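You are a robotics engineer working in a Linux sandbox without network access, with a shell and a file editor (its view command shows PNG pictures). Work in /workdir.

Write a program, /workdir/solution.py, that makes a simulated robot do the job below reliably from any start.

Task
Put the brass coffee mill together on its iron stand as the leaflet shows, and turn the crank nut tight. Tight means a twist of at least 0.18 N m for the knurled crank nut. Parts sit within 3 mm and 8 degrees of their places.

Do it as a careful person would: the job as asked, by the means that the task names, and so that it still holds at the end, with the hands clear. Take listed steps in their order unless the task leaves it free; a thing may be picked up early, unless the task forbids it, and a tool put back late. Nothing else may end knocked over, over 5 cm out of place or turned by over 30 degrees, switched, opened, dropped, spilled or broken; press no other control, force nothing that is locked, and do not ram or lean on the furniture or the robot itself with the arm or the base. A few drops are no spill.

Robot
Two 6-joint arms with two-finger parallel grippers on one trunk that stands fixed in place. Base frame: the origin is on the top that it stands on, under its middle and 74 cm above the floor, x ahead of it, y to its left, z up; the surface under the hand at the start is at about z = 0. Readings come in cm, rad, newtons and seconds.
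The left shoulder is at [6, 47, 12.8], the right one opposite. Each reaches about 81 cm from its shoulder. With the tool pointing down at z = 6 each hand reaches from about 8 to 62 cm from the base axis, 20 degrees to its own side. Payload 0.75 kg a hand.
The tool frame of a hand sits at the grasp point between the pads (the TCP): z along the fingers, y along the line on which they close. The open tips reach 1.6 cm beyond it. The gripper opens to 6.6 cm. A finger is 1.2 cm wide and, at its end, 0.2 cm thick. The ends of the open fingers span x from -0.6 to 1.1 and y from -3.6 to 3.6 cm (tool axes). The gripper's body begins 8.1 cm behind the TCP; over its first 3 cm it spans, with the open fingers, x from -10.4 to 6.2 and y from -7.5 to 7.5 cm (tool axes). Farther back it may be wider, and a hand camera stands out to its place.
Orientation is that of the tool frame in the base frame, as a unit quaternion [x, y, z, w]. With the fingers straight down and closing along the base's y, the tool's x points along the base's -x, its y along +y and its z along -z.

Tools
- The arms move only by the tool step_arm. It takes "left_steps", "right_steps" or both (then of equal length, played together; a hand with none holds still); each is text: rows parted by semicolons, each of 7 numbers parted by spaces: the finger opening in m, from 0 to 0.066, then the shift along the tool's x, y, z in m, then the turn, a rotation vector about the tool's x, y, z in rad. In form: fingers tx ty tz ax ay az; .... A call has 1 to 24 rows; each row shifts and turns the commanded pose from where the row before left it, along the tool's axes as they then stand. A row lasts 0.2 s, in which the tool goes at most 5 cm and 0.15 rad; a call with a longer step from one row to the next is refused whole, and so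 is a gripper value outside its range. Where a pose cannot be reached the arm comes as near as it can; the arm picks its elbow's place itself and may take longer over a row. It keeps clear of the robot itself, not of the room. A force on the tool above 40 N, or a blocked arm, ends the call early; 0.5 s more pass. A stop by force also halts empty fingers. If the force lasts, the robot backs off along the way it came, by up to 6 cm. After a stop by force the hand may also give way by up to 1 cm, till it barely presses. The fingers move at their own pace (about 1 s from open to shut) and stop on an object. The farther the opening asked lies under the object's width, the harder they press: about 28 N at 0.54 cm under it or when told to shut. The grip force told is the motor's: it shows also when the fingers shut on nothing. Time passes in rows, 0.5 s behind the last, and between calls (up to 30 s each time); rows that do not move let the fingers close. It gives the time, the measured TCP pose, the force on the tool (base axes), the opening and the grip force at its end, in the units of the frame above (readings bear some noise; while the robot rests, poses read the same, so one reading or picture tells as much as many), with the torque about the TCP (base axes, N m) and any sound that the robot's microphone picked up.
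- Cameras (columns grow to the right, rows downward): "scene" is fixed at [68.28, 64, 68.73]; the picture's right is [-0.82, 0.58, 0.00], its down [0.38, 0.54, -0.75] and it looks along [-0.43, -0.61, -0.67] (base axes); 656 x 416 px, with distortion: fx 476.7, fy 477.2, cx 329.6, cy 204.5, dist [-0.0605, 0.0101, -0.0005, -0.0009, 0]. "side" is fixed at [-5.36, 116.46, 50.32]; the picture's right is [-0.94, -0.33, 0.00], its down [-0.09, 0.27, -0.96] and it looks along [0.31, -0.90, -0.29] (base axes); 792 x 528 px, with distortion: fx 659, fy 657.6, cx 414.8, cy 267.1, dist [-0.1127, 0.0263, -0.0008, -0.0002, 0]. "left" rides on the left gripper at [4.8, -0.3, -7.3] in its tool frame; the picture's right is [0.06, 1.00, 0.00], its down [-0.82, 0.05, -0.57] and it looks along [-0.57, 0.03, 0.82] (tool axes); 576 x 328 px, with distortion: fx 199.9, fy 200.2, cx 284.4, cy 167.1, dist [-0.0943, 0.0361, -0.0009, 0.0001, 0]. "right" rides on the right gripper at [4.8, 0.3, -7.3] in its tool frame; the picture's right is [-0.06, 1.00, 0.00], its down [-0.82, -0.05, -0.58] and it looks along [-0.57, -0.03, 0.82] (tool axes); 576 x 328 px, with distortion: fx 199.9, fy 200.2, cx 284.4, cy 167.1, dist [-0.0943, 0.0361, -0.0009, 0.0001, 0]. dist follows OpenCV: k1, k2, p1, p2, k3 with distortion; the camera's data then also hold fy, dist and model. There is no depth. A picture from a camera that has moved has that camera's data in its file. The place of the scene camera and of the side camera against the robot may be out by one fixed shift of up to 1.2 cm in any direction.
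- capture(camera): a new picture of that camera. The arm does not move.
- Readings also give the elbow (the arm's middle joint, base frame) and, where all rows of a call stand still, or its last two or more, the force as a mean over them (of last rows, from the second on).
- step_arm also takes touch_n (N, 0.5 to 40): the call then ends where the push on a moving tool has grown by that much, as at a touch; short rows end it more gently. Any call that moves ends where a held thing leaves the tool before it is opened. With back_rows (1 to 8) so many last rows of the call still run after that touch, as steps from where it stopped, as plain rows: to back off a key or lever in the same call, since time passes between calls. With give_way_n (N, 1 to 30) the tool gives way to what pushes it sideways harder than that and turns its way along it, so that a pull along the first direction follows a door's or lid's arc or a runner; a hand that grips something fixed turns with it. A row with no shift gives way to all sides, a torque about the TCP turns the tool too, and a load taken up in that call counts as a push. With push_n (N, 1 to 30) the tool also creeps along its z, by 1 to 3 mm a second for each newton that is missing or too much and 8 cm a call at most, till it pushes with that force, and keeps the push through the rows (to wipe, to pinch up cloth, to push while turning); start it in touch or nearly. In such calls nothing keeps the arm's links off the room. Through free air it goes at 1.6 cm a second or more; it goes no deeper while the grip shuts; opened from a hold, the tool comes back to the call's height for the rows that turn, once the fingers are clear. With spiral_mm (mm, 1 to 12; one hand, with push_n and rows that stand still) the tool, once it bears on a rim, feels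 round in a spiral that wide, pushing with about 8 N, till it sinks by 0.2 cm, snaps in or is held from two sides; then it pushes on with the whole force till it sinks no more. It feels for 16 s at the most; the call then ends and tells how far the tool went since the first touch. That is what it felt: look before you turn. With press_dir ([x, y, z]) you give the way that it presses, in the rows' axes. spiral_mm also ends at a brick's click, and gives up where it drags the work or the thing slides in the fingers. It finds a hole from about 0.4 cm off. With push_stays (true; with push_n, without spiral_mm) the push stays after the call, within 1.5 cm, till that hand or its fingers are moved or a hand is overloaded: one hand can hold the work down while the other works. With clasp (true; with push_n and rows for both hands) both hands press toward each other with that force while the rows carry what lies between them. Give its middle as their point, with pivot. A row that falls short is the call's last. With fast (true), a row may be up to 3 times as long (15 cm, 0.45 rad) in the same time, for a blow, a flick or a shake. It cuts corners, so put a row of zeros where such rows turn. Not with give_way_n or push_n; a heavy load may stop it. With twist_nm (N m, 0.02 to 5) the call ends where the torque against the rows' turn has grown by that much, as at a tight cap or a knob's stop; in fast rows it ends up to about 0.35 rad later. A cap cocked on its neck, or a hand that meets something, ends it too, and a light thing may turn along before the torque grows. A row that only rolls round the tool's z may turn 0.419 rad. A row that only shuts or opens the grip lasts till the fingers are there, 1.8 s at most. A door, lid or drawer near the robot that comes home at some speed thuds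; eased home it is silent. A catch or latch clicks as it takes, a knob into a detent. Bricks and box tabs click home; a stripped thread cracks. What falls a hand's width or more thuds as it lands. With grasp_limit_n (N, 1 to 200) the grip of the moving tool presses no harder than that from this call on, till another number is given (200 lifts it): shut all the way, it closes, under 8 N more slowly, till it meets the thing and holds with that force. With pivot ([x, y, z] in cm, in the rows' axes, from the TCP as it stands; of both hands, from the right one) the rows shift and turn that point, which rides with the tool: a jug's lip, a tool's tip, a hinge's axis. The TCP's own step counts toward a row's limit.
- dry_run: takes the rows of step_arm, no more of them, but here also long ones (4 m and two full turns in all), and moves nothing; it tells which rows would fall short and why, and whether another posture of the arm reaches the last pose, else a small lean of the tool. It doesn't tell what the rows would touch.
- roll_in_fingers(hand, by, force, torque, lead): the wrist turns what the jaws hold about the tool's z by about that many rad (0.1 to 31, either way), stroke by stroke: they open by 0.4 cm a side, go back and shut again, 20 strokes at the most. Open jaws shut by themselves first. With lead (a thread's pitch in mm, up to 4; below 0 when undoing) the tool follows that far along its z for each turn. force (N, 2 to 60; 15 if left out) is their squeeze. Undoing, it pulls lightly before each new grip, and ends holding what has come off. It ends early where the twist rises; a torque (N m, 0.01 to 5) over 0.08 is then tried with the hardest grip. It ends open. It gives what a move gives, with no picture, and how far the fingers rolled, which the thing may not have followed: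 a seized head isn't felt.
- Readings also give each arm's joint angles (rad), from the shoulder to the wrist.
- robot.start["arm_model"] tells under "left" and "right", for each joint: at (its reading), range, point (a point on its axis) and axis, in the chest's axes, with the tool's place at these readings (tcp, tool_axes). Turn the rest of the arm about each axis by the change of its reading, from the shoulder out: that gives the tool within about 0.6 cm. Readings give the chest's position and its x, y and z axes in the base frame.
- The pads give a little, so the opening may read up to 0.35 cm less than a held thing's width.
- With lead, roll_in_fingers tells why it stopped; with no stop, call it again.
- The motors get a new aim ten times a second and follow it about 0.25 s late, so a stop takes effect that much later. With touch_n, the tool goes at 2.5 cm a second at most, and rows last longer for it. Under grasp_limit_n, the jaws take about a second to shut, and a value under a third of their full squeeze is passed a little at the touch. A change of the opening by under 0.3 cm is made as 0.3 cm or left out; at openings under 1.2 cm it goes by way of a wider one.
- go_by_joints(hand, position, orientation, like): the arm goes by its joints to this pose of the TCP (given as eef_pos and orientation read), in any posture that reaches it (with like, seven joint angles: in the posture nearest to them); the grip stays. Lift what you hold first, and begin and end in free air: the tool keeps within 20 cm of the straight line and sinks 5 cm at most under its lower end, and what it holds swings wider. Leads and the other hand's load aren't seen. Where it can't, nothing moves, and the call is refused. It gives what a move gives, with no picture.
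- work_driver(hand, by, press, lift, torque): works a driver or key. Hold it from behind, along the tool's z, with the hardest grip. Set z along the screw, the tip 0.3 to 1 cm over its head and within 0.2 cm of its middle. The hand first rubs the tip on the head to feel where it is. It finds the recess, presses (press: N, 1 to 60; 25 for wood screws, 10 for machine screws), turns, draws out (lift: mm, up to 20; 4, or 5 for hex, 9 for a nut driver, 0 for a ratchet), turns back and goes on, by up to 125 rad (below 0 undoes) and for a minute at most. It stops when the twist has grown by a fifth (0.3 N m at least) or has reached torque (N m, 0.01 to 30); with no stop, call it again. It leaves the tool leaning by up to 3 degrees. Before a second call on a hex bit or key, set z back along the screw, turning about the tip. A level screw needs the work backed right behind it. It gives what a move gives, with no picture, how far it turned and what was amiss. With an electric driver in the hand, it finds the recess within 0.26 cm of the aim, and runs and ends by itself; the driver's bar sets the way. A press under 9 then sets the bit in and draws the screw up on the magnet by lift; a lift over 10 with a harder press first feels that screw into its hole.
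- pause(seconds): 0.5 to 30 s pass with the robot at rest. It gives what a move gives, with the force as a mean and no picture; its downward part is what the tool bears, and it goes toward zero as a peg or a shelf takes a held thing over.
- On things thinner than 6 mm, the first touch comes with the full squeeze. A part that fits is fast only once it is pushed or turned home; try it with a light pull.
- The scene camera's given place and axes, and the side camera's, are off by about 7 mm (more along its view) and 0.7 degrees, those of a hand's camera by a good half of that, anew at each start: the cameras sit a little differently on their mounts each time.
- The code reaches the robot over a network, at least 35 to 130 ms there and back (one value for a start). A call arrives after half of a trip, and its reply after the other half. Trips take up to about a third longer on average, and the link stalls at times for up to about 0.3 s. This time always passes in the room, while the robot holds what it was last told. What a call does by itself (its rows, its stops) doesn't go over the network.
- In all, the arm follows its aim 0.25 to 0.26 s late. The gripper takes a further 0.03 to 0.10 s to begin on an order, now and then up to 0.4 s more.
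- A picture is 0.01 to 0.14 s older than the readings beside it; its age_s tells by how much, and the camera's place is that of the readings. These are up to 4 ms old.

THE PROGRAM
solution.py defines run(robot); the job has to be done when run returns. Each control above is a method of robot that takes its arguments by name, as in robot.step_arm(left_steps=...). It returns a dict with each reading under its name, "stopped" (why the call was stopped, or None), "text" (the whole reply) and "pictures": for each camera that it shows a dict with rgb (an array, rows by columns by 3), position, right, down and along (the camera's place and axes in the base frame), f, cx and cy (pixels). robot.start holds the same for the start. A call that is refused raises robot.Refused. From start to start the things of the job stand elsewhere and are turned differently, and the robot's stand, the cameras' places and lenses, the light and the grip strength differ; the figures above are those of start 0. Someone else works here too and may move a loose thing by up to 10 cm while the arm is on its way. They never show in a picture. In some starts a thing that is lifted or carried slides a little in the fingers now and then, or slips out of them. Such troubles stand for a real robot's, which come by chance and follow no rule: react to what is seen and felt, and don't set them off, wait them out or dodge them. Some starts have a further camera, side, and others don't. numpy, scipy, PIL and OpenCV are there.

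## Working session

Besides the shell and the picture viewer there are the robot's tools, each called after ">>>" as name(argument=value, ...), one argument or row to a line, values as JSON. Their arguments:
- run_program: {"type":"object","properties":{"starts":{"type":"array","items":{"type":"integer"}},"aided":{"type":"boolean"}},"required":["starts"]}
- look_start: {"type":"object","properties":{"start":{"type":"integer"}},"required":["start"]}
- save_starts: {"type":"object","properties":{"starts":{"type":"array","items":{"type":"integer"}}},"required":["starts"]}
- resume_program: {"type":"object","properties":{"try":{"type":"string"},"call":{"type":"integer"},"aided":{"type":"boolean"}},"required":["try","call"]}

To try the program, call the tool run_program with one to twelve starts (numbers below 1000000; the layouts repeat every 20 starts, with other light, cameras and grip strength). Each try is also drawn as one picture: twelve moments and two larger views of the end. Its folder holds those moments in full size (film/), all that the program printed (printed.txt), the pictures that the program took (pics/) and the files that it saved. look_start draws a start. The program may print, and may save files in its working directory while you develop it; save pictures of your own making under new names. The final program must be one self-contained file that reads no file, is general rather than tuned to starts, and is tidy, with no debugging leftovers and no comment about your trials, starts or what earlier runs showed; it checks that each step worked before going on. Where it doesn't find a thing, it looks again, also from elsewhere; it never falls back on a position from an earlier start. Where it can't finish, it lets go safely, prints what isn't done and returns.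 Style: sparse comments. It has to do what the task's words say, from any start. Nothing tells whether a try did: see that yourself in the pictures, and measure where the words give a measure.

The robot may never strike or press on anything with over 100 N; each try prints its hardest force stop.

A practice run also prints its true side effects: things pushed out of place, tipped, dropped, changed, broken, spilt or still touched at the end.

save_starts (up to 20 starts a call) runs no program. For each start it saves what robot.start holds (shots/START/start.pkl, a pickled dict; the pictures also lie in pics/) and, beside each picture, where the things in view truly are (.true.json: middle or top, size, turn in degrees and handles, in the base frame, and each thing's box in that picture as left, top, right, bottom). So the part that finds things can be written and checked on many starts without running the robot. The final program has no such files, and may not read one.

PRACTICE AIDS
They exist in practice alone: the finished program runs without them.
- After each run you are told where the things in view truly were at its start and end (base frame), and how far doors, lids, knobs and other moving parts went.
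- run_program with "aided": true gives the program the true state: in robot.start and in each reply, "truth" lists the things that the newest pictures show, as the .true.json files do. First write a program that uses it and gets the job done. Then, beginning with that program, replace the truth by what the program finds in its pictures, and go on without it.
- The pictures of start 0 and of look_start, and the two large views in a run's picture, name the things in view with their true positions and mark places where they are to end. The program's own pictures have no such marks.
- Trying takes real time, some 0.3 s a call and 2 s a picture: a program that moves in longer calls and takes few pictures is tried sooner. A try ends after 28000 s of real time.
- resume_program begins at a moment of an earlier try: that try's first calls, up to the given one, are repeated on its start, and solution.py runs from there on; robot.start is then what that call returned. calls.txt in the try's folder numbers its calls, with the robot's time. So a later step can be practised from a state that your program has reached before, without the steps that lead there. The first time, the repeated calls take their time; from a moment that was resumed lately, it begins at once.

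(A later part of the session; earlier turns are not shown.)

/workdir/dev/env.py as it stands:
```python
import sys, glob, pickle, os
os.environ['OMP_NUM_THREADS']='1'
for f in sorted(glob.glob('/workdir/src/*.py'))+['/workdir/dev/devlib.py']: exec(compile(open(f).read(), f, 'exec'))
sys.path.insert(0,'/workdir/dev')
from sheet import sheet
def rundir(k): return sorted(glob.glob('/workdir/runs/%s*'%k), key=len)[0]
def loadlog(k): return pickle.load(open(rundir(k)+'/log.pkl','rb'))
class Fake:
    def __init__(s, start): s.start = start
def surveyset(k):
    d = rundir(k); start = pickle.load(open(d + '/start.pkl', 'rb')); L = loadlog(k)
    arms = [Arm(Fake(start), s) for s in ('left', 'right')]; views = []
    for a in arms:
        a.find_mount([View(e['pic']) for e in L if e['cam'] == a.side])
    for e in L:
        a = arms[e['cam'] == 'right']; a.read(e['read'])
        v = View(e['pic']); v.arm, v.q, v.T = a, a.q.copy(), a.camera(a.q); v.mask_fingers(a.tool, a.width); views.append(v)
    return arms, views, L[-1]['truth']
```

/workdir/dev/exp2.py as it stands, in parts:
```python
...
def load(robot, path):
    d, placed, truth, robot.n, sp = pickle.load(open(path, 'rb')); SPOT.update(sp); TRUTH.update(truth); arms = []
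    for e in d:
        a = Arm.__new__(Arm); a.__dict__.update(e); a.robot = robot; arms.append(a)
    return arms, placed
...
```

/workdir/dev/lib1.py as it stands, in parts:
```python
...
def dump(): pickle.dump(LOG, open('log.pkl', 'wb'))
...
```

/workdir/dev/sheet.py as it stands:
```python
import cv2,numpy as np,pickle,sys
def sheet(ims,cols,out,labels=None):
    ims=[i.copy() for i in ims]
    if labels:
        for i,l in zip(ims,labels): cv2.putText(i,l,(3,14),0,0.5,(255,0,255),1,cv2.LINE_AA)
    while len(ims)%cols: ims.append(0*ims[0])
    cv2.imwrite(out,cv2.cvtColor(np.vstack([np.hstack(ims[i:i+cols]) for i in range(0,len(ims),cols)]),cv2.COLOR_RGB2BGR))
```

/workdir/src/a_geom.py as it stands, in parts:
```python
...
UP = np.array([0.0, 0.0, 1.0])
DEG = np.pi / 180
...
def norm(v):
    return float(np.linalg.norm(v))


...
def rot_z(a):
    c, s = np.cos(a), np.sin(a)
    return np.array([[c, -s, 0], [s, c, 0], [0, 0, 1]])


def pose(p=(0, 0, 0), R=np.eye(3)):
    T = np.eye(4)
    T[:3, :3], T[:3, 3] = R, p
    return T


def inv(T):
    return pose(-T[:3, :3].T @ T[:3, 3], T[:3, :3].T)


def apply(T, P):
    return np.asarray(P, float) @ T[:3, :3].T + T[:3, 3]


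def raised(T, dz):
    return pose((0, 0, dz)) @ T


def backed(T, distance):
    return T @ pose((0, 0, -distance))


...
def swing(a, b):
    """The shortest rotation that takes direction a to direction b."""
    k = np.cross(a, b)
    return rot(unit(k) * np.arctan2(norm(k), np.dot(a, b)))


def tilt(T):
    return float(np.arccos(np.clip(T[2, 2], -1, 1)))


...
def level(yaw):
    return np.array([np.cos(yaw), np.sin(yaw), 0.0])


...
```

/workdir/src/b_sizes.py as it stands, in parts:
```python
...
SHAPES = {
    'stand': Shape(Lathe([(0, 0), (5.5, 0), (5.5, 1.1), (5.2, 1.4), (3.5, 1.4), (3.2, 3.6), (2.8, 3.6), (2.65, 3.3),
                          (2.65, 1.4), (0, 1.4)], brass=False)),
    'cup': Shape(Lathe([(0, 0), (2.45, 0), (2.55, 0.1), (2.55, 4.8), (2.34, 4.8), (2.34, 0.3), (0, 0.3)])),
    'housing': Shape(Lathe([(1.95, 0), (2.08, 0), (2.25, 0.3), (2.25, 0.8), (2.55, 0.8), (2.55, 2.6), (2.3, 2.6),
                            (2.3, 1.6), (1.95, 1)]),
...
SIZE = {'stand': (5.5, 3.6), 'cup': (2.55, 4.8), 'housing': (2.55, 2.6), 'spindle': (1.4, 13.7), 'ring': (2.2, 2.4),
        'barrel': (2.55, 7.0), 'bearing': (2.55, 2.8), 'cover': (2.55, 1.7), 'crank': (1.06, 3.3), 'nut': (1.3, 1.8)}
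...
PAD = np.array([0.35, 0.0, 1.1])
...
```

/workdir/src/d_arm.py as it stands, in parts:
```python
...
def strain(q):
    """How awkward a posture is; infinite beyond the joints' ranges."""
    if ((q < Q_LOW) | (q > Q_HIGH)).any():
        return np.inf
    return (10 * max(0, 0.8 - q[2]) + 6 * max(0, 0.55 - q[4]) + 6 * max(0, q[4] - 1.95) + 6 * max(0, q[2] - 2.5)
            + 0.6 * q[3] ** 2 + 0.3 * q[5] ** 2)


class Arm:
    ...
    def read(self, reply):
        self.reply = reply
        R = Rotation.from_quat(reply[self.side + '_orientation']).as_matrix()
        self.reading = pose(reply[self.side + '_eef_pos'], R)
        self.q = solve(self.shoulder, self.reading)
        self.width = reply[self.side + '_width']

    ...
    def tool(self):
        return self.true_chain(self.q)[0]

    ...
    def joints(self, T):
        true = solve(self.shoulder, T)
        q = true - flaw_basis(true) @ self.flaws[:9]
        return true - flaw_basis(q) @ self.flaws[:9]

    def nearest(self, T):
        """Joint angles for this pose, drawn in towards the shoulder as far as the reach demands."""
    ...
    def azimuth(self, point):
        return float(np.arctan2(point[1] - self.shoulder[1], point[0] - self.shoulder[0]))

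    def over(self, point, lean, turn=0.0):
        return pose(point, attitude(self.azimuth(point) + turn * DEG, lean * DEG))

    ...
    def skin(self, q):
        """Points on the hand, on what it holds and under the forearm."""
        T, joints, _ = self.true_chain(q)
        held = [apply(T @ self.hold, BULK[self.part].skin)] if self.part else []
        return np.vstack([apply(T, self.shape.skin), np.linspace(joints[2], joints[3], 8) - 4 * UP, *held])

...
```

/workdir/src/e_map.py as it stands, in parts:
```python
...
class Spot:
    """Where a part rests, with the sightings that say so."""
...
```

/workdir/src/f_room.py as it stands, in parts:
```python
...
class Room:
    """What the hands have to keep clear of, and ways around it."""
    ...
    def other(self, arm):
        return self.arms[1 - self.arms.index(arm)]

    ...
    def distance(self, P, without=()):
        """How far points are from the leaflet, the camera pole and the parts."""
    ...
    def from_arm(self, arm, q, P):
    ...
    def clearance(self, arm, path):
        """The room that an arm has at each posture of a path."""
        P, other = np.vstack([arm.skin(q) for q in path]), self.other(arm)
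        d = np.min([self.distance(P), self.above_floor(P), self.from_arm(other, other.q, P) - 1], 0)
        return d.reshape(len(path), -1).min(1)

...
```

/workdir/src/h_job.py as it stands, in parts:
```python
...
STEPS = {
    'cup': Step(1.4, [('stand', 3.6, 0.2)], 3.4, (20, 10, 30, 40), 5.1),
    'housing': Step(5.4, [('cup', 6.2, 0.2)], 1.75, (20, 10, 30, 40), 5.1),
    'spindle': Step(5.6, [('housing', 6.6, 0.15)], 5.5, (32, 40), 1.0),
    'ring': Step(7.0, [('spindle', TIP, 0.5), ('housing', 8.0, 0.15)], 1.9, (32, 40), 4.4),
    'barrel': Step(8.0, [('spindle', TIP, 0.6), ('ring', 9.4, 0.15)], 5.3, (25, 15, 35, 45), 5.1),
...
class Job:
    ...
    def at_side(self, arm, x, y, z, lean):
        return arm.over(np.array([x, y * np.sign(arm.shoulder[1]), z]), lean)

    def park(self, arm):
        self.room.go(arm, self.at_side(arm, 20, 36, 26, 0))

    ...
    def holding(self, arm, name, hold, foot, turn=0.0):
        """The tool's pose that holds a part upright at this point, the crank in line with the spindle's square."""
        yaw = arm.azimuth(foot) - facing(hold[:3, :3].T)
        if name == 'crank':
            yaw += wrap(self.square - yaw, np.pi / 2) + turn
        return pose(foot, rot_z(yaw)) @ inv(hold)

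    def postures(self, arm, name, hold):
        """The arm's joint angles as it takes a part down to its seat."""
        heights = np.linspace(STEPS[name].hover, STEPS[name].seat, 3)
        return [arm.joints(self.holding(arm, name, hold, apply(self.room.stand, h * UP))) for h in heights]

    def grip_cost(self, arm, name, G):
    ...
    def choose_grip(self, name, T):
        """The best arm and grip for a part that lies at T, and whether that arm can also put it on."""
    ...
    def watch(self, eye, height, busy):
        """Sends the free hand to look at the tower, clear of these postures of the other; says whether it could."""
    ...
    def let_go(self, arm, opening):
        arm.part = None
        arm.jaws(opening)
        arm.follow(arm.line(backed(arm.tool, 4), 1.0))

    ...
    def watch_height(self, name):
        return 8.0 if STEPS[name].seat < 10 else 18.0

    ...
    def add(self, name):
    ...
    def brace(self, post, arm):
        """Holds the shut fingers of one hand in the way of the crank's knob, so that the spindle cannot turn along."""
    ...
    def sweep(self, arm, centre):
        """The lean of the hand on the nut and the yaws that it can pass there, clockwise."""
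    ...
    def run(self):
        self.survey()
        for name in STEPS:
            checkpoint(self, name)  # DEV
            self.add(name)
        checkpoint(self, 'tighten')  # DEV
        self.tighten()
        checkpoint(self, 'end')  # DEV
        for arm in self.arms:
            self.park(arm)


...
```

```bash
cd /workdir && df -h /workdir | tail -1 && du -sh runs && cp dev/devlib.py dev/devlib_old.py && cat > dev/devlib.py <<'EOF'

# ---- DEV helpers
import pickle, time, traceback
np.set_printoptions(suppress=True, linewidth=220, precision=2)
NAMES = dict(stand='iron mill stand', cup='brass grounds cup', housing='brass burr housing', spindle='steel burr spindle', ring='steel ring burr', barrel='engraved hopper barrel', bearing='spoked spindle bearing', cover='domed mill cover', crank='brass mill crank', nut='knurled crank nut')
SHORT = {v: k for k, v in NAMES.items()}
LOG, TRUTH, SPY = [], {}, []
class Spy:
    def __init__(s, robot):
        s.robot, s.start, s.Refused, s.n, s.pics, s.t = robot, robot.start, robot.Refused, 0, 0, 0
        s.note(robot.start); SPY[:] = [s]
    def note(s, r):
        for t in r.get('truth') or []:
            if t['name'] in SHORT: TRUTH[SHORT[t['name']]] = t
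    def __getattr__(s, name):
        def call(**kw):
            r = getattr(s.robot, name)(**kw); s.n += 1; s.note(r); s.t = r.get('t', s.t)
            if r.get('stopped'): note('  STOPPED', r['stopped'].replace('; the commanded pose is now the measured one', ''))
            snd = [l for l in r.get('text', '').split('\n') if not l.startswith(('left', 'right', 'chest', 't:', 'taken', 'stops so far')) and l != r.get('stopped')]
            if snd: note('  TEXT', snd)
            if name == 'capture':
                s.pics += 1; LOG.append(dict(call=s.n, cam=kw['camera'], truth={k: dict(v) for k, v in TRUTH.items()}, fits=[]))
            return r
        return call
def note(*a): print('[%d]' % SPY[0].n if SPY else '', *a)
def tstr(n):
    t = TRUTH.get(n); return '| true %s t%s y%.0f' % (t['centre'], t['tilt'], t['yaw']) if t else ''
def tpose(n, truth=None, axis=UP):
    t = (truth or TRUTH)[n]; c = np.array(t['centre'], float) - axis * SIZE[n][1] / 2
    R = swing(UP, axis) @ rot_z(t['yaw'] * DEG)
    if n == 'crank': c -= R[:, 0] * 3.6
    return pose(c, R)
def overlay(view, fits):
    if LOG: LOG[-1].update(T=view.T.copy(), hidden=np.packbits(view.hidden > 0.5), fits=[dict(T=f.T, score=f.score, uv=getattr(f, 'uv', np.zeros((0, 2))).astype(np.float32), w=getattr(f, 'w', np.zeros(0)).astype(np.float16)) for f in fits])
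def note_map(job, names=None):
    out = []
    for n in names or SHAPES:
        sp = job.map.spots.get(n)
        out.append('%s %s' % (n, 'MISSING' if sp is None else '%.2f%s%s' % (sp.support, ' t%.0f' % (tilt(sp.T) / DEG) if tilt(sp.T) > 0.1 else '', ' e%.1f' % norm(sp.T[:3, 3] - tpose(n, axis=sp.T[:3, 2])[:3, 3]) if n in TRUTH else ' %s' % sp.T[:3, 3].round(0))))
    note('map', ', '.join(out))
def note_grasp(arm, name, G):
    note('grasp miss', inv(arm.tool)[:3, :3] @ (apply(G, PAD) - apply(arm.tool, PAD)))
def note_gauge(g, part, mate, target, height, scores, trust):
    true = ''
    if g.name in TRUTH and mate in TRUTH:
        U = g.room.stack[mate]; m = tpose(mate, axis=U[:3, 2]); t = tpose(g.name, axis=part[:3, 2])[:3, 3] - apply(m, (0, 0, height - U[2, 3]))
        true = 'true %s t%s/%s' % (t, TRUTH[g.name]['tilt'], TRUTH[mate]['tilt'])
    note('gauge', g.name, mate, part[:3, 3] - target, 't%.1f' % (tilt(part) / DEG), true, (100 * scores).astype(int).tolist(), '' if min(trust) > 0.4 else 'trust %s' % np.array(trust).round(1))
class Pick(pickle.Pickler):
    def persistent_id(s, o):
        if isinstance(o, Spy): return 'robot'
        if isinstance(o, type) and globals().get(o.__name__) is o and o.__module__ == Job.__module__: return o.__name__
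class Unpick(pickle.Unpickler):
    def persistent_load(s, n): return (SPY[0] if SPY else None) if n == 'robot' else globals()[n]
def checkpoint(job, name):
    keep = job.views, [(a.view.img, a.reply) for a in job.arms]; job.views = []
    for a in job.arms: a.view.img, a.reply = None, {k: v for k, v in a.reply.items() if k != 'pictures'}
    with open('state_%s.pkl' % name, 'wb') as f: Pick(f).dump((job, TRUTH, SPY[0].n))
    job.views = keep[0]
    for a, (i, r) in zip(job.arms, keep[1]): a.view.img, a.reply = i, r
    note('CHECKPOINT', name, 't %.0f cpu %.0f' % (SPY[0].t, time.process_time()))
RESUME, STOP_AT = None, None
class Enough(BaseException): pass
_checkpoint = checkpoint
def checkpoint(job, name):
    _checkpoint(job, name)
    if name == STOP_AT: raise Enough()
_run, _Job = run, Job
def run(robot):
    global Job
    spy = Spy(robot)
    try:
        if RESUME:
            job, truth, spy.n = Unpick(open(RESUME, 'rb')).load(); TRUTH.update(truth); job.survey = lambda: None
            _Job.survey = lambda s: None; del job.survey
            _Job.__init__ = lambda s, robot: s.__dict__.update(job.__dict__)
        _run(spy)
    except Enough: pass
    except Exception: print(traceback.format_exc()[-900:])
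    finally:
        pickle.dump(LOG, open('log.pkl', 'wb'))
        print('END calls %d pics %d cpu %.0f' % (spy.n, spy.pics, time.process_time()), ' '.join('%s%s' % (n[:3], TRUTH[n]['centre']) for n in TRUTH if n in ('stand', 'cover', 'nut')))
EOF
python3 - <<'EOF'
p='/workdir/src/h_job.py'; s=open(p).read()
s=s.replace('''            checkpoint(self, name)  # DEV
            self.add(name)''','''            if name in self.stack: continue  # DEV
            checkpoint(self, name)  # DEV
            self.add(name)''')
open(p,'w').write(s)
EOF
cat > dev/plan1.py <<'EOF'
exec(open('/workdir/dev/env.py').read())
LAY = pickle.load(open('/workdir/dev/layouts.pkl', 'rb'))
STAT = dict(rows=0, minc=9)
def play(s, aims, **o):
    s.aim = s.q = np.array(aims[-1]); STAT['rows'] += len(aims); s.width = s.grip_width if s.part else s.opening; return True
Arm.play = play
def follow(s, path, **o): return play(s, path)
Arm.follow = follow
route0 = Room.route
def route(s, arm, goal):
    path = route0(s, arm, goal); c = s.clearance(arm, [arm.q] + path)
    if c.min() < min(1.5, c[0] - .2, c[-1] - .2): OUT.append('(way %.1f)' % c.min())
    return path
Room.route = route
note = lambda *a: None
for k in map(int, sys.argv[1:]):
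    t0 = time.time(); STAT['rows'] = 0; OUT = []
    job = Job(Fake(pickle.load(open('/workdir/shots/%d/start.pkl' % k, 'rb')))); lay = LAY[k]
    b = np.array(lay.get('white prep board', dict(centre=[22, 2, 0]))['centre']) * [1, 1, 0]; job.room.board = pose(b)
    for n in SHAPES:
        t = lay[n]; d = np.array(t['centre']) - b; out = np.array([np.sign(d[0]), 0, 0]) if abs(d[0]) - 15 > abs(d[1]) - 30 else np.array([0, np.sign(d[1]), 0])
        job.map.spots[n] = Spot(n, tpose(n, lay, UP * np.cos(t['tilt'] * DEG) + out * np.sin(t['tilt'] * DEG)))
    for a in job.arms: a.q = a.joints(job.at_side(a, 20, 38, 26, 0)); a.opening = 6.6
    job.square = (k * 23 % 90) * DEG
    for n, step in STEPS.items():
        try:
            T = job.map.spots[n].T; arm, grip, direct = job.choose_grip(n, T); other = job.room.other(arm)
            c = job.grip_cost(arm, n, T @ grip); pl = max(strain(q) for q in job.postures(arm, n, inv(grip)))
            busy = [arm.joints(backed(T @ grip, d)) for d in (0, 6)] + job.postures(arm, n, inv(grip))
            w = direct and job.watch(other, job.watch_height(n), busy)
            if not w: job.park(other)
            OUT.append('%s:%s%.0f c%.0f+%.0f%s' % (n[:3], arm.side[0].upper(), np.arccos(-grip[2, 2]) / DEG, c, pl, '' if w else ' P'))
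            arm.opening = step.opening; job.room.go(arm, backed(T @ grip, 6)); arm.q = arm.nearest(raised(T @ grip, 3.5))
            job.map.spots.pop(n); arm.part, arm.hold, arm.grip_width, arm.width = n, inv(grip), step.width, step.width
            hover = apply(job.room.stand, step.hover * UP)
            job.room.go(arm, job.holding(arm, n, arm.hold, hover - 4 * level(arm.azimuth(hover))))
            if not job.watch(other, job.watch_height(n), job.postures(arm, n, arm.hold)): OUT.append('NOWATCH')
            arm.q = job.postures(arm, n, arm.hold)[-1]; part = arm.tool @ arm.hold; job.let_go(arm, step.opening)
            job.stack[n] = pose((0, 0, step.seat), part[:3, :3])
        except Trouble as e: OUT.append('FAIL %s %s' % (n, e)); break
    else:
        nut = apply(job.room.stand, 19.3 * UP); arm = min(job.arms, key=lambda a: norm(a.shoulder - nut))
        try:
            job.brace(job.room.other(arm), arm); arm.opening = 3.8; lean, yaws = job.sweep(arm, nut); OUT.append('sweep %s l%d %.1f %.1f' % (arm.side, lean, yaws[0], yaws[-1]))
            job.room.go(arm, backed(arm.over(nut, lean, yaws[0] / DEG) @ pose(-PAD), 3))
        except Trouble as e: OUT.append('FAIL %s' % e)
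    print(k, ' '.join(OUT), 'rows', STAT['rows'], 'cpu %.0f' % (time.time() - t0))
EOF
(python3 dev/plan1.py 0 1 2 3 4 5 6 7 8 9 > /tmp/a.txt 2>&1 &  python3 dev/plan1.py 10 11 12 13 14 15 16 17 18 19 > /tmp/b.txt 2>&1; wait); cat /tmp/a.txt /tmp/b.txt | cut -c1-300
```

```text
/dev/vda        252G  2.5G   79G   3% /
745M	runs
0 cup:L20 c0+0 hou:L20 c0+0 spi:R32 c0+0 rin:R32 c1+0 P bar:R25 c0+0 bea:L20 c0+0 cov:R15 c0+0 cra:R15 c0+1 nut:L20 c0+0 sweep right l0 0.0 0.0 rows 392 cpu 3
1 cup:L20 c0+0 hou:L20 c0+0 spi:R32 c0+0 rin:R32 c0+0 bar:L25 c0+0 bea:L20 c0+0 cov:R25 c0+0 cra:R25 c0+1 nut:L20 c0+0 sweep left l0 0.0 0.0 rows 337 cpu 3
2 cup:L20 c0+0 hou:L20 c0+0 spi:R32 c0+0 rin:R32 c1+0 bar:R25 c0+0 bea:L40 c2+0 cov:R15 c0+0 cra:R15 c0+0 nut:R10 c0+0 sweep right l0 0.0 0.0 rows 346 cpu 3
3 cup:R20 c0+0 P hou:L20 c0+0 spi:R32 c0+0 rin:L32 c0+0 bar:R25 c0+0 bea:L20 c0+0 cov:R15 c0+0 cra:R15 c0+0 nut:R10 c1+0 sweep right l0 0.0 0.0 rows 352 cpu 3
4 cup:L20 c0+0 hou:L10 c0+0 spi:L32 c0+0 rin:R32 c1+0 bar:L25 c0+0 bea:L20 c0+0 cov:R15 c0+0 cra:R15 c1+0 nut:R10 c0+0 sweep left l0 0.0 0.0 rows 357 cpu 3
5 cup:L20 c0+0 hou:R20 c0+0 spi:R32 c0+0 rin:R32 c1+0 bar:R25 c0+0 bea:L20 c0+0 cov:R15 c0+0 cra:R15 c0+0 nut:L20 c0+0 (way 1.4) sweep right l0 0.0 0.0 rows 377 cpu 3
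6 cup:R20 c0+0 P hou:L20 c0+0 spi:R32 c0+0 rin:R32 c1+0 bar:R25 c0+0 bea:L20 c1+0 cov:R15 c0+0 cra:R15 c0+0 nut:R10 c0+0 sweep right l0 0.0 0.0 rows 354 cpu 3
7 cup:L20 c0+0 hou:L20 c0+0 spi:R32 c0+0 rin:R32 c1+0 bar:R35 c0+0 bea:L40 c1+0 cov:R15 c0+0 cra:R15 c0+0 nut:L30 c23+2 sweep right l0 0.0 0.0 rows 348 cpu 2
8 cup:L20 c0+0 hou:R20 c0+0 P spi:R32 c0+0 rin:R32 c1+0 bar:R35 c0+0 bea:L40 c1+0 cov:R15 c0+0 cra:R15 c0+0 nut:R10 c0+0 sweep right l0 0.0 0.0 rows 354 cpu 3
9 cup:L20 c0+0 hou:L20 c0+0 spi:R32 c0+0 rin:L32 c0+0 bar:R35 c0+0 bea:L30 c1+0 cov:R15 c0+0 cra:R15 c0+0 nut:L30 c13+0 sweep right l0 0.0 0.0 rows 362 cpu 3
10 cup:L20 c0+0 hou:R20 c0+0 P spi:R32 c1+0 rin:L32 c1+0 bar:R25 c0+0 bea:L30 c1+0 cov:R5 c0+0 cra:R15 c1+0 nut:R10 c0+0 sweep right l0 0.0 0.0 rows 393 cpu 3
11 cup:R20 c0+0 P hou:L10 c0+0 spi:L32 c0+0 rin:L32 c0+0 bar:L25 c0+0 bea:L20 c1+0 cov:R35 c5+0 cra:R15 c1+0 nut:L10 c0+0 sweep left l0 0.0 0.0 rows 364 cpu 3
12 cup:L20 c0+0 hou:L20 c0+0 spi:R32 c0+0 rin:L32 c1+0 bar:R25 c0+0 bea:L20 c0+0 cov:R15 c0+0 cra:R15 c0+0 nut:R10 c0+0 sweep right l0 0.0 0.0 rows 352 cpu 3
13 cup:L20 c0+0 hou:L20 c0+0 spi:R32 c0+0 rin:R32 c1+0 bar:R25 c0+0 bea:L40 c1+0 cov:R15 c0+0 cra:R15 c1+0 nut:R30 c1+0 (way 0.5) FAIL nut no free way for the right hand rows 283 cpu 2
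14 cup:L20 c0+0 hou:L20 c0+0 spi:L32 c0+0 rin:R32 c2+0 bar:R25 c0+0 bea:L30 c2+0 cov:R15 c0+0 cra:R15 c1+0 nut:R10 c1+0 sweep right l0 0.0 0.0 rows 357 cpu 3
15 cup:L20 c0+0 hou:L20 c0+0 spi:R32 c0+0 rin:L32 c0+0 bar:L35 c1+0 bea:L30 c1+0 cov:R15 c0+0 cra:R15 c5+0 nut:L30 c1+0 sweep right l0 0.0 0.0 rows 359 cpu 2
16 cup:R20 c0+0 P hou:L20 c0+0 spi:R32 c1+0 rin:R32 c1+0 bar:R25 c0+0 bea:L20 c0+0 cov:R35 c9+0 cra:R15 c0+0 nut:R10 c0+0 FAIL nut no free way for the right hand rows 295 cpu 2
17 cup:L20 c0+0 hou:L20 c0+0 spi:L32 c0+0 rin:L32 c1+0 bar:L25 c0+0 bea:L20 c0+0 cov:R15 c0+0 cra:R25 c0+0 nut:R20 c0+0 sweep left l0 0.0 0.0 rows 329 cpu 2
18 cup:L20 c0+0 hou:L20 c0+0 spi:R32 c0+0 rin:L32 c0+0 bar:R25 c0+0 bea:L20 c0+0 cov:R15 c0+0 cra:R15 c1+0 nut:R10 c0+0 sweep right l0 0.0 0.0 rows 364 cpu 3
19 cup:L20 c1+0 hou:L20 c1+0 spi:L32 c0+0 rin:R32 c0+0 bar:L25 c0+0 bea:L20 c0+0 cov:R35 c2+0 cra:R25 c1+0 nut:L10 c0+0 sweep left l0 0.0 0.0 rows 370 cpu 2
```

```bash
cd /workdir && python3 - <<'EOF'
import pickle, numpy as np
L = pickle.load(open('dev/layouts.pkl','rb'))
for k in (7, 9, 13, 16, 15, 11):
    print(k, {n: L[k][n]['centre'] for n in ('stand', 'nut', 'cover', 'crank', 'white prep board') if n in L[k]}, L[k]['crank']['yaw'])
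EOF
cat > /tmp/dbg.py <<'EOF'
import sys
src = open('/workdir/dev/plan1.py').read()
src = src.replace("except Trouble as e: OUT.append('FAIL %s %s' % (n, e)); break", "except Trouble as e: print(traceback.format_exc()[:200]); print(arm.tool[:3, 3], other.tool[:3, 3], job.room.clearance(arm, [arm.q]), job.room.distance(arm.skin(arm.q)).min()); break")
src = src.replace("lean, yaws = job.sweep(arm, nut);", "lean, yaws = job.sweep(arm, nut); post = job.room.other(arm); print(np.array([job.room.from_arm(post, post.q, arm.skin(arm.joints(arm.over(nut, 0, y) @ pose(-PAD)))).min() for y in range(-135, 136, 15)]).round(1));")
exec(src)
EOF
python3 /tmp/dbg.py 3 13 16
```

```text
7 {'stand': [34.0, -8.0, 3.0], 'nut': [38.5, 1.2, 2.1], 'cover': [32.8, -24.2, 2.1], 'crank': [43.7, -11.4, 2.9], 'white prep board': [37.0, -8.0, 1.3]} 89.0
9 {'stand': [34.0, -3.0, 3.0], 'nut': [42.9, 2.7, 2.1], 'cover': [31.4, -22.2, 2.1], 'crank': [45.4, -23.3, 2.9], 'white prep board': [37.0, -3.0, 1.3]} 2.0
13 {'stand': [34.0, -8.0, 3.0], 'nut': [46.1, -0.9, 2.1], 'cover': [31.2, -21.0, 2.1], 'crank': [42.6, -28.1, 2.9], 'white prep board': [37.0, -8.0, 1.3]} -55.0
16 {'stand': [21.3, -6.2, 3.0], 'nut': [30.7, 7.7, 2.1], 'cover': [43.1, -33.4, 1.7], 'crank': [24.6, -23.0, 2.9], 'white prep board': [27.0, -8.0, 1.3]} -96.0
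15 {'stand': [34.5, -5.3, 3.0], 'nut': [35.5, 12.1, 2.1], 'cover': [33.4, -21.3, 2.1], 'crank': [50.1, -19.0, 2.9], 'white prep board': [37.0, 2.0, 1.3]} 94.0
11 {'stand': [17.3, 2.3, 3.0], 'nut': [31.6, 7.7, 2.1], 'cover': [37.8, -24.5, 1.8], 'crank': [20.1, -10.0, 2.9]} 3.0
[ 2.7  2.9  3.   2.8  2.7  2.   1.5  1.6  1.8  1.4  1.   1.3  0.8 -0.8 -1.4 -1.4 -0.7  0.3  1.1]
3 cup:R20 c0+0 P hou:L20 c0+0 spi:R32 c0+0 rin:L32 c0+0 bar:R25 c0+0 bea:L20 c0+0 cov:R15 c0+0 cra:R15 c0+0 nut:R10 c1+0 sweep right l0 0.0 0.0 rows 352 cpu 3
Traceback (most recent call last):
  File "<string>", line 36, in <module>
  File "/workdir/src/f_room.py", line 106, in go
    if not arm.follow(self.route(arm, arm.nearest(T) if strain(arm.joints(T)
[46.18 -1.13  6.68] [27.42  4.92 22.2 ] [1.92] 1.922750300117833
13 cup:L20 c0+0 hou:L20 c0+0 spi:R32 c0+0 rin:R32 c1+0 bar:R25 c0+0 bea:L40 c1+0 cov:R15 c0+0 cra:R15 c1+0 nut:R30 c1+0 (way 0.5) rows 283 cpu 2
Traceback (most recent call last):
  File "<string>", line 33, in <module>
  File "/workdir/src/f_room.py", line 106, in go
    if not arm.follow(self.route(arm, arm.nearest(T) if strain(arm.joints(T)
[ 20.03 -10.92  28.76] [15.37  3.65 26.2 ] [5.07] 5.067459498912409
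16 cup:R20 c0+0 P hou:L20 c0+0 spi:R32 c1+0 rin:R32 c1+0 bar:R25 c0+0 bea:L20 c0+0 cov:R35 c9+0 cra:R15 c0+0 nut:R10 c0+0 rows 295 cpu 2
```

```bash
cd /workdir && wc -l src/*.py dev/*.py && cat src/a_geom.py src/b_shapes.py src/b_sizes.py
```

```text
   113 src/a_geom.py
   136 src/b_shapes.py
    47 src/b_sizes.py
   146 src/c_vision.py
   128 src/c_wdetect.py
   221 src/d_arm.py
   112 src/e_map.py
   109 src/f_room.py
   110 src/g_gauge.py
   448 src/h_job.py
    75 dev/ba.py
    19 dev/ba2.py
    12 dev/brd.py
    35 dev/cal1.py
    24 dev/cal2.py
     9 dev/chk.py
     9 dev/det1.py
    13 dev/det2.py
    20 dev/det3.py
    10 dev/det4.py
    14 dev/det5.py
    82 dev/devlib.py
    43 dev/devlib_old.py
    18 dev/env.py
   103 dev/exp1.py
   152 dev/exp2.py
    14 dev/exp3.py
    18 dev/exp4.py
    41 dev/exp5.py
    20 dev/exp6.py
    20 dev/items.py
    14 dev/kin0.py
    38 dev/lib0.py
    49 dev/lib1.py
     8 dev/ovs.py
    47 dev/plan1.py
    14 dev/plot.py
    13 dev/prof.py
     7 dev/sheet.py
    16 dev/sq1.py
    15 dev/sq2.py
    22 dev/t1.py
    25 dev/t2.py
    37 dev/t3.py
    37 dev/t4.py
    10 dev/t5.py
    64 dev/t6.py
    15 dev/t7.py
   161 dev/vis0.py
     7 dev/z1.py
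     6 dev/z2.py
  2926 total
"""Assembles the brass coffee mill on its stand and tightens the crank nut. Lengths are in cm."""
import copy
import functools
import itertools

import cv2
import numpy as np
from scipy.spatial.transform import Rotation

rng = np.random.default_rng(0)
UP = np.array([0.0, 0.0, 1.0])
DEG = np.pi / 180


class Trouble(Exception):
    """A step did not work out."""


class Lost(Trouble):
    """A part is not where it was, or no longer in the fingers."""

    def __init__(self, name, place):
        super().__init__('the %s is not where it was' % name)
        self.name, self.place = name, place


# ---------------------------------------------------------------- geometry

def unit(v):
    return v / (np.linalg.norm(v, axis=-1, keepdims=True) + 1e-12)


def norm(v):
    return float(np.linalg.norm(v))


def wrap(a, period=2 * np.pi):
    return (a + period / 2) % period - period / 2


def rot(v):
    return cv2.Rodrigues(np.array(v, float))[0]


def rotvec(R):
    return Rotation.from_matrix(R).as_rotvec()


def rot_y(a):
    c, s = np.cos(a), np.sin(a)
    return np.array([[c, 0, s], [0, 1, 0], [-s, 0, c]])


def rot_z(a):
    c, s = np.cos(a), np.sin(a)
    return np.array([[c, -s, 0], [s, c, 0], [0, 0, 1]])


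def pose(p=(0, 0, 0), R=np.eye(3)):
    T = np.eye(4)
    T[:3, :3], T[:3, 3] = R, p
    return T


def inv(T):
    return pose(-T[:3, :3].T @ T[:3, 3], T[:3, :3].T)


def apply(T, P):
    return np.asarray(P, float) @ T[:3, :3].T + T[:3, 3]


def raised(T, dz):
    return pose((0, 0, dz)) @ T


def backed(T, distance):
    return T @ pose((0, 0, -distance))


def nudged(T, d):
    """T shifted by d[:3] and turned about its own origin by d[3:]."""
    return pose(T[:3, 3] + d[:3], rot(d[3:]) @ T[:3, :3])


def swing(a, b):
    """The shortest rotation that takes direction a to direction b."""
    k = np.cross(a, b)
    return rot(unit(k) * np.arctan2(norm(k), np.dot(a, b)))


def tilt(T):
    return float(np.arccos(np.clip(T[2, 2], -1, 1)))


def heading(T):
    R = swing(T[:3, 2], UP) @ T[:3, :3]
    return float(np.arctan2(R[1, 0], R[0, 0]))


def level(yaw):
    return np.array([np.cos(yaw), np.sin(yaw), 0.0])


def circle(count):
    return np.array([level(2 * np.pi * k / count) for k in range(count)])


def attitude(yaw, lean):
    """Tool axes with the fingers down, leaning out towards yaw, and closing on a level line."""
    return rot_z(yaw) @ rot_y(np.pi - lean)


# ---------------------------------------------------------------- shapes

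class Lathe:
    """A solid of revolution about an upright axis; outline is (radius, height), anticlockwise."""

    def __init__(self, outline, at=(0, 0, 0), brass=True):
        self.outline, self.at, self.brass = outline, np.array(at, float), brass
        self.a = np.array(outline, float)
        self.e = np.roll(self.a, -1, 0) - self.a
        self.n = unit(self.e[:, ::-1] * [1, -1])

    def moved(self, dz):
        return Lathe(self.outline, self.at + dz * UP, self.brass)

    def hits(self, eye, D):
        """For each ray eye + t D and each face, the least t at which they meet."""
        c, a, e, n = eye - self.at, self.a, self.e, self.n
        w = (n * a).sum(1)
        u0, u1, k = w - n[:, 1] * c[2], -n[:, 1] * D[:, 2:], n[:, 0] ** 2
        A = k * (D[:, :2] ** 2).sum(1)[:, None] - u1 * u1
        B = k * (D[:, :2] @ c[:2])[:, None] - u0 * u1
        disc = B * B - A * (k * (c[:2] @ c[:2]) - u0 * u0)
        out = np.full(A.shape, np.inf)
        with np.errstate(all='ignore'):
            for sign in (1, -1):
                t = (sign * np.sqrt(np.maximum(disc, 0)) - B) / A
                r, z = np.hypot(c[0] + t * D[:, :1], c[1] + t * D[:, 1:2]), c[2] + t * D[:, 2:]
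                f = ((r - a[:, 0]) * e[:, 0] + (z - a[:, 1]) * e[:, 1]) / (e * e).sum(1)
                on = (f >= 0) & (f <= 1) & (t > 0) & (np.abs(r * n[:, 0] + z * n[:, 1] - w) < 1e-3)
                out = np.where(on & (t < out), t, out)
        return out

    def lines(self, eye, density):
        """Points on outlines and creases as seen from the eye, their tangents, and which are outlines."""
        c = eye - self.at
        far, towards = np.hypot(c[0], c[1]) + 1e-9, np.arctan2(c[1], c[0])
        for (r, z), e, n1, n2 in zip(self.a, self.e, np.roll(self.n, 1, 0), self.n):
            step = np.hypot(far, c[2] - z) / density
            if r > 0:
                phi = np.linspace(0, 2 * np.pi, max(12, int(2 * np.pi * r / step)), endpoint=False)
                f1, f2 = (n[0] * (far * np.cos(phi) - r) + n[1] * (c[2] - z) > 0 for n in (n1, n2))
                outline = (f1 != f2) & (n1[0] * n2[1] > n1[1] * n2[0])
                keep = outline | (f1 & f2 & (n1 @ n2 < 0.6))
                cos, sin = np.cos(phi[keep] + towards), np.sin(phi[keep] + towards)
                yield np.c_[r * cos, r * sin, z + 0 * cos] + self.at, np.c_[-sin, cos, 0 * cos], outline[keep]
            if n2[0] > 0.02 and abs(r - n2[1] * (c[2] - z) / n2[0]) < far:
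                half = np.arccos((r - n2[1] * (c[2] - z) / n2[0]) / far)
                count = max(1, round(norm(e) / step))
                f = (np.arange(count) + 0.5) / count
                for phi in (towards + half, towards - half):
                    out = np.array([np.cos(phi), np.sin(phi)])
                    yield (np.c_[np.outer(r + f * e[0], out), z + f * e[1]] + self.at,
                           np.tile(unit(np.r_[e[0] * out, e[1]]), (count, 1)), np.ones(count, bool))


def outside(*excess):
    """Signed distance from a solid, given how far points lie beyond each of its bounds."""
    return np.sqrt(sum(np.maximum(e, 0) ** 2 for e in excess)) + np.minimum(functools.reduce(np.maximum, excess), 0)


class Drum:
    def __init__(self, radius, height, x=0.0):
        self.radius, self.height, self.x = radius, height, x

    def distance(self, P):
        x, y, z = P.T
        return outside(np.hypot(x - self.x, y) - self.radius, np.abs(z - self.height / 2) - self.height / 2)

    def skin(self):
        heights = np.linspace(0, self.height, int(self.height / 2.5) + 2)
        return np.vstack([circle(12) * self.radius + (self.x, 0, z) for z in heights])


class Box:
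    def __init__(self, low, high, brass=True):
        self.low, self.high, self.brass = np.array(low, float), np.array(high, float), brass

    def moved(self, dz):
        return Box(self.low + dz * UP, self.high + dz * UP, self.brass)

    def distance(self, P):
        return outside(*(np.abs(P - (self.low + self.high) / 2) - (self.high - self.low) / 2).T)

    def skin(self):
        P = np.array(list(itertools.product(*(np.linspace(a, b, int((b - a) / 2.6) + 2)
                                              for a, b in zip(self.low, self.high)))))
        return P[self.distance(P) > -0.01]

    def hits(self, eye, D):
        a, b = (self.low - eye) / (D + 1e-12), (self.high - eye) / (D + 1e-12)
        near, far = np.minimum(a, b).max(1), np.maximum(a, b).min(1)
        return np.where((near < far)[:, None], np.c_[near, far], np.inf)

    def lines(self, eye, density):
        ends = np.array([self.low, self.high])
        facing = np.array([eye < self.low, eye > self.high])
        for axis, s1, s2 in itertools.product(range(3), (0, 1), (0, 1)):
            i, j = (axis + 1) % 3, (axis + 2) % 3
            if facing[s1, i] or facing[s2, j]:
                count = max(1, round(np.ptp(ends[:, axis]) * density / norm(eye - ends.mean(0))))
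                P = np.zeros((count, 3))
                P[:, i], P[:, j] = ends[s1, i], ends[s2, j]
                P[:, axis] = np.linspace(*ends[:, axis], 2 * count + 1)[1::2]
                yield P, np.tile(np.eye(3)[axis], (count, 1)), np.full(count, facing[s1, i] != facing[s2, j])


class Shape:
    def __init__(self, *solids):
        self.solids = solids

    def skin(self):
        return np.vstack([solid.skin() for solid in self.solids])

    def distance(self, T, P):
        P = apply(inv(T), P)
        return functools.reduce(np.minimum, (solid.distance(P) for solid in self.solids))

    def hits(self, eye, P):
        return np.hstack([solid.hits(eye, P - eye) for solid in self.solids])

    def first_hit(self, eye, P):
        """How far along the way from the eye to each point the shape is first met."""
        return self.hits(eye, P).min(1)

    def edges(self, eye, density):
        """Visible edge points, their tangents and weights, and which of them bound brass."""
        lines = [(*line, np.full(len(line[0]), solid.brass)) for solid in self.solids
                 for line in solid.lines(eye, density)]
        P, tangent, outline, brass = (np.concatenate(column) for column in zip(*lines))
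        gap = (self.hits(eye, P) - 1) * np.linalg.norm(P - eye, axis=1)[:, None]
        visible = gap.min(1) > -0.12
        outer = outline & ~((gap > 0.25) & np.isfinite(gap)).any(1)
        return P[visible], tangent[visible], (0.4 + 0.3 * outline + 0.3 * outer)[visible], (brass & outer)[visible]


# Each part's origin is the middle of its foot; the crank's is that of its hub, with its bar along x.
SHAPES = {
    'stand': Shape(Lathe([(0, 0), (5.5, 0), (5.5, 1.1), (5.2, 1.4), (3.5, 1.4), (3.2, 3.6), (2.8, 3.6), (2.65, 3.3),
                          (2.65, 1.4), (0, 1.4)], brass=False)),
    'cup': Shape(Lathe([(0, 0), (2.45, 0), (2.55, 0.1), (2.55, 4.8), (2.34, 4.8), (2.34, 0.3), (0, 0.3)])),
    'housing': Shape(Lathe([(1.95, 0), (2.08, 0), (2.25, 0.3), (2.25, 0.8), (2.55, 0.8), (2.55, 2.6), (2.3, 2.6),
                            (2.3, 1.6), (1.95, 1)]),
                     Lathe([(0.55, 0), (1.2, 0), (1.2, 1.2), (0.65, 1.2), (0.55, 0.95)])),
    'spindle': Shape(Lathe([(0, 0), (0.45, 0), (0.45, 1), (1.4, 1), (1.4, 1.2), (0.7, 3.07), (0.5, 3.07), (0.5, 12),
                            (0.42, 12), (0.42, 12.85), (0.29, 12.85), (0.29, 13.55), (0.2, 13.7), (0, 13.7)],
                           brass=False)),
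    'ring': Shape(Lathe([(1.5, 0), (2.12, 0), (2.2, 0.1), (2.2, 2.23), (2.1, 2.4), (1.7, 2.4)], brass=False)),
    'barrel': Shape(Lathe([(2.31, 0), (2.55, 0), (2.55, 7), (2.31, 7)])),
    'bearing': Shape(Lathe([(1.9, 0), (2.1, 0), (2.25, 0.3), (2.25, 0.6), (2.55, 0.6), (2.55, 1), (1.9, 1)]),
                     Lathe([(0.53, 0), (0.9, 0), (0.9, 2.6), (0.78, 2.8), (0.53, 2.8)])),
    'cover': Shape(Lathe([(1, 0), (2.55, 0), (2.55, 0.8), (2.39, 1.15), (1.98, 1.45), (1.15, 1.7), (0.95, 1.7)])),
    'crank': Shape(Lathe([(0, 0), (1.06, 0), (1.06, 0.95), (0, 0.95)]), Box((0.9, -0.57, 0), (7.75, 0.57, 0.32)),
                   Box((-0.36, -0.36, 0.94), (0.36, 0.36, 0.96), brass=False),
                   Lathe([(0, 0.32), (0.64, 0.32), (0.98, 0.9), (0.98, 2.65), (0.6, 3.3), (0, 3.3)], (7.27, 0, 0))),
    'nut': Shape(Lathe([(0, 0), (0.9, 0), (0.9, 0.22), (1.3, 0.22), (1.3, 1.25), (0.9, 1.55), (0.45, 1.75), (0, 1.8)])),
}
SIZE = {'stand': (5.5, 3.6), 'cup': (2.55, 4.8), 'housing': (2.55, 2.6), 'spindle': (1.4, 13.7), 'ring': (2.2, 2.4),
        'barrel': (2.55, 7.0), 'bearing': (2.55, 2.8), 'cover': (2.55, 1.7), 'crank': (1.06, 3.3), 'nut': (1.3, 1.8)}

# A finger's outline as its camera sees it, in the tool frame with the jaws shut, and the rest of what it hides.
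FINGER = np.array([(1.88, 2.57, -3.76), (0.86, 0.04, 1.63), (-0.11, -0.01, 1.5), (-2.6, 0.7, -5.07)])
FINGER_SHADE = np.array([(2.6, 4.5, -4.6), (-3.2, 1.0, -6.5), (-1.0, 6.0, -6.5)])
PAD = np.array([0.35, 0.0, 1.1])


@functools.lru_cache(None)
def gripper(width):
    """Boxes in the tool frame that enclose the gripper."""
    boxes = [Box((-2.6, -7.5, -10.5), (2.2, 7.5, -8.1)), Box((-10.4, -2.4, -14), (-2.6, 2.4, -10)),
             Box((2.2, -1.8, -10.5), (6.2, 1.8, -7.2)), Box((-3.6, -3.6, -23), (3.6, 3.6, -10.5))]
    for x0, x1, thick, z0, z1 in ((-0.3, 0.9, 0.4, 0.7, 1.6), (-0.9, 1.3, 1.1, -0.8, 0.7),
                                  (-1.7, 1.7, 2.0, -2.8, -0.8), (-2.8, 2.4, 3.0, -8.1, -2.8)):
        boxes += [Box((x0, y, z0), (x1, y + thick, z1)) for y in (width / 2, -width / 2 - thick)]
    return Shape(*boxes)


# Plain solids that enclose each part, for keeping clear of it.
BULK = {name: Shape(Drum(*size)) for name, size in SIZE.items()}
BULK.update(stand=Shape(Drum(5.5, 1.4), Drum(3.5, 3.6)), spindle=Shape(Drum(1.4, 3), Drum(0.5, 13.7)),
            crank=Shape(Drum(1.06, 0.95), Box((0.9, -0.57, 0), (7.3, 0.57, 0.32)), Drum(1, 3.3, 7.27)))
```

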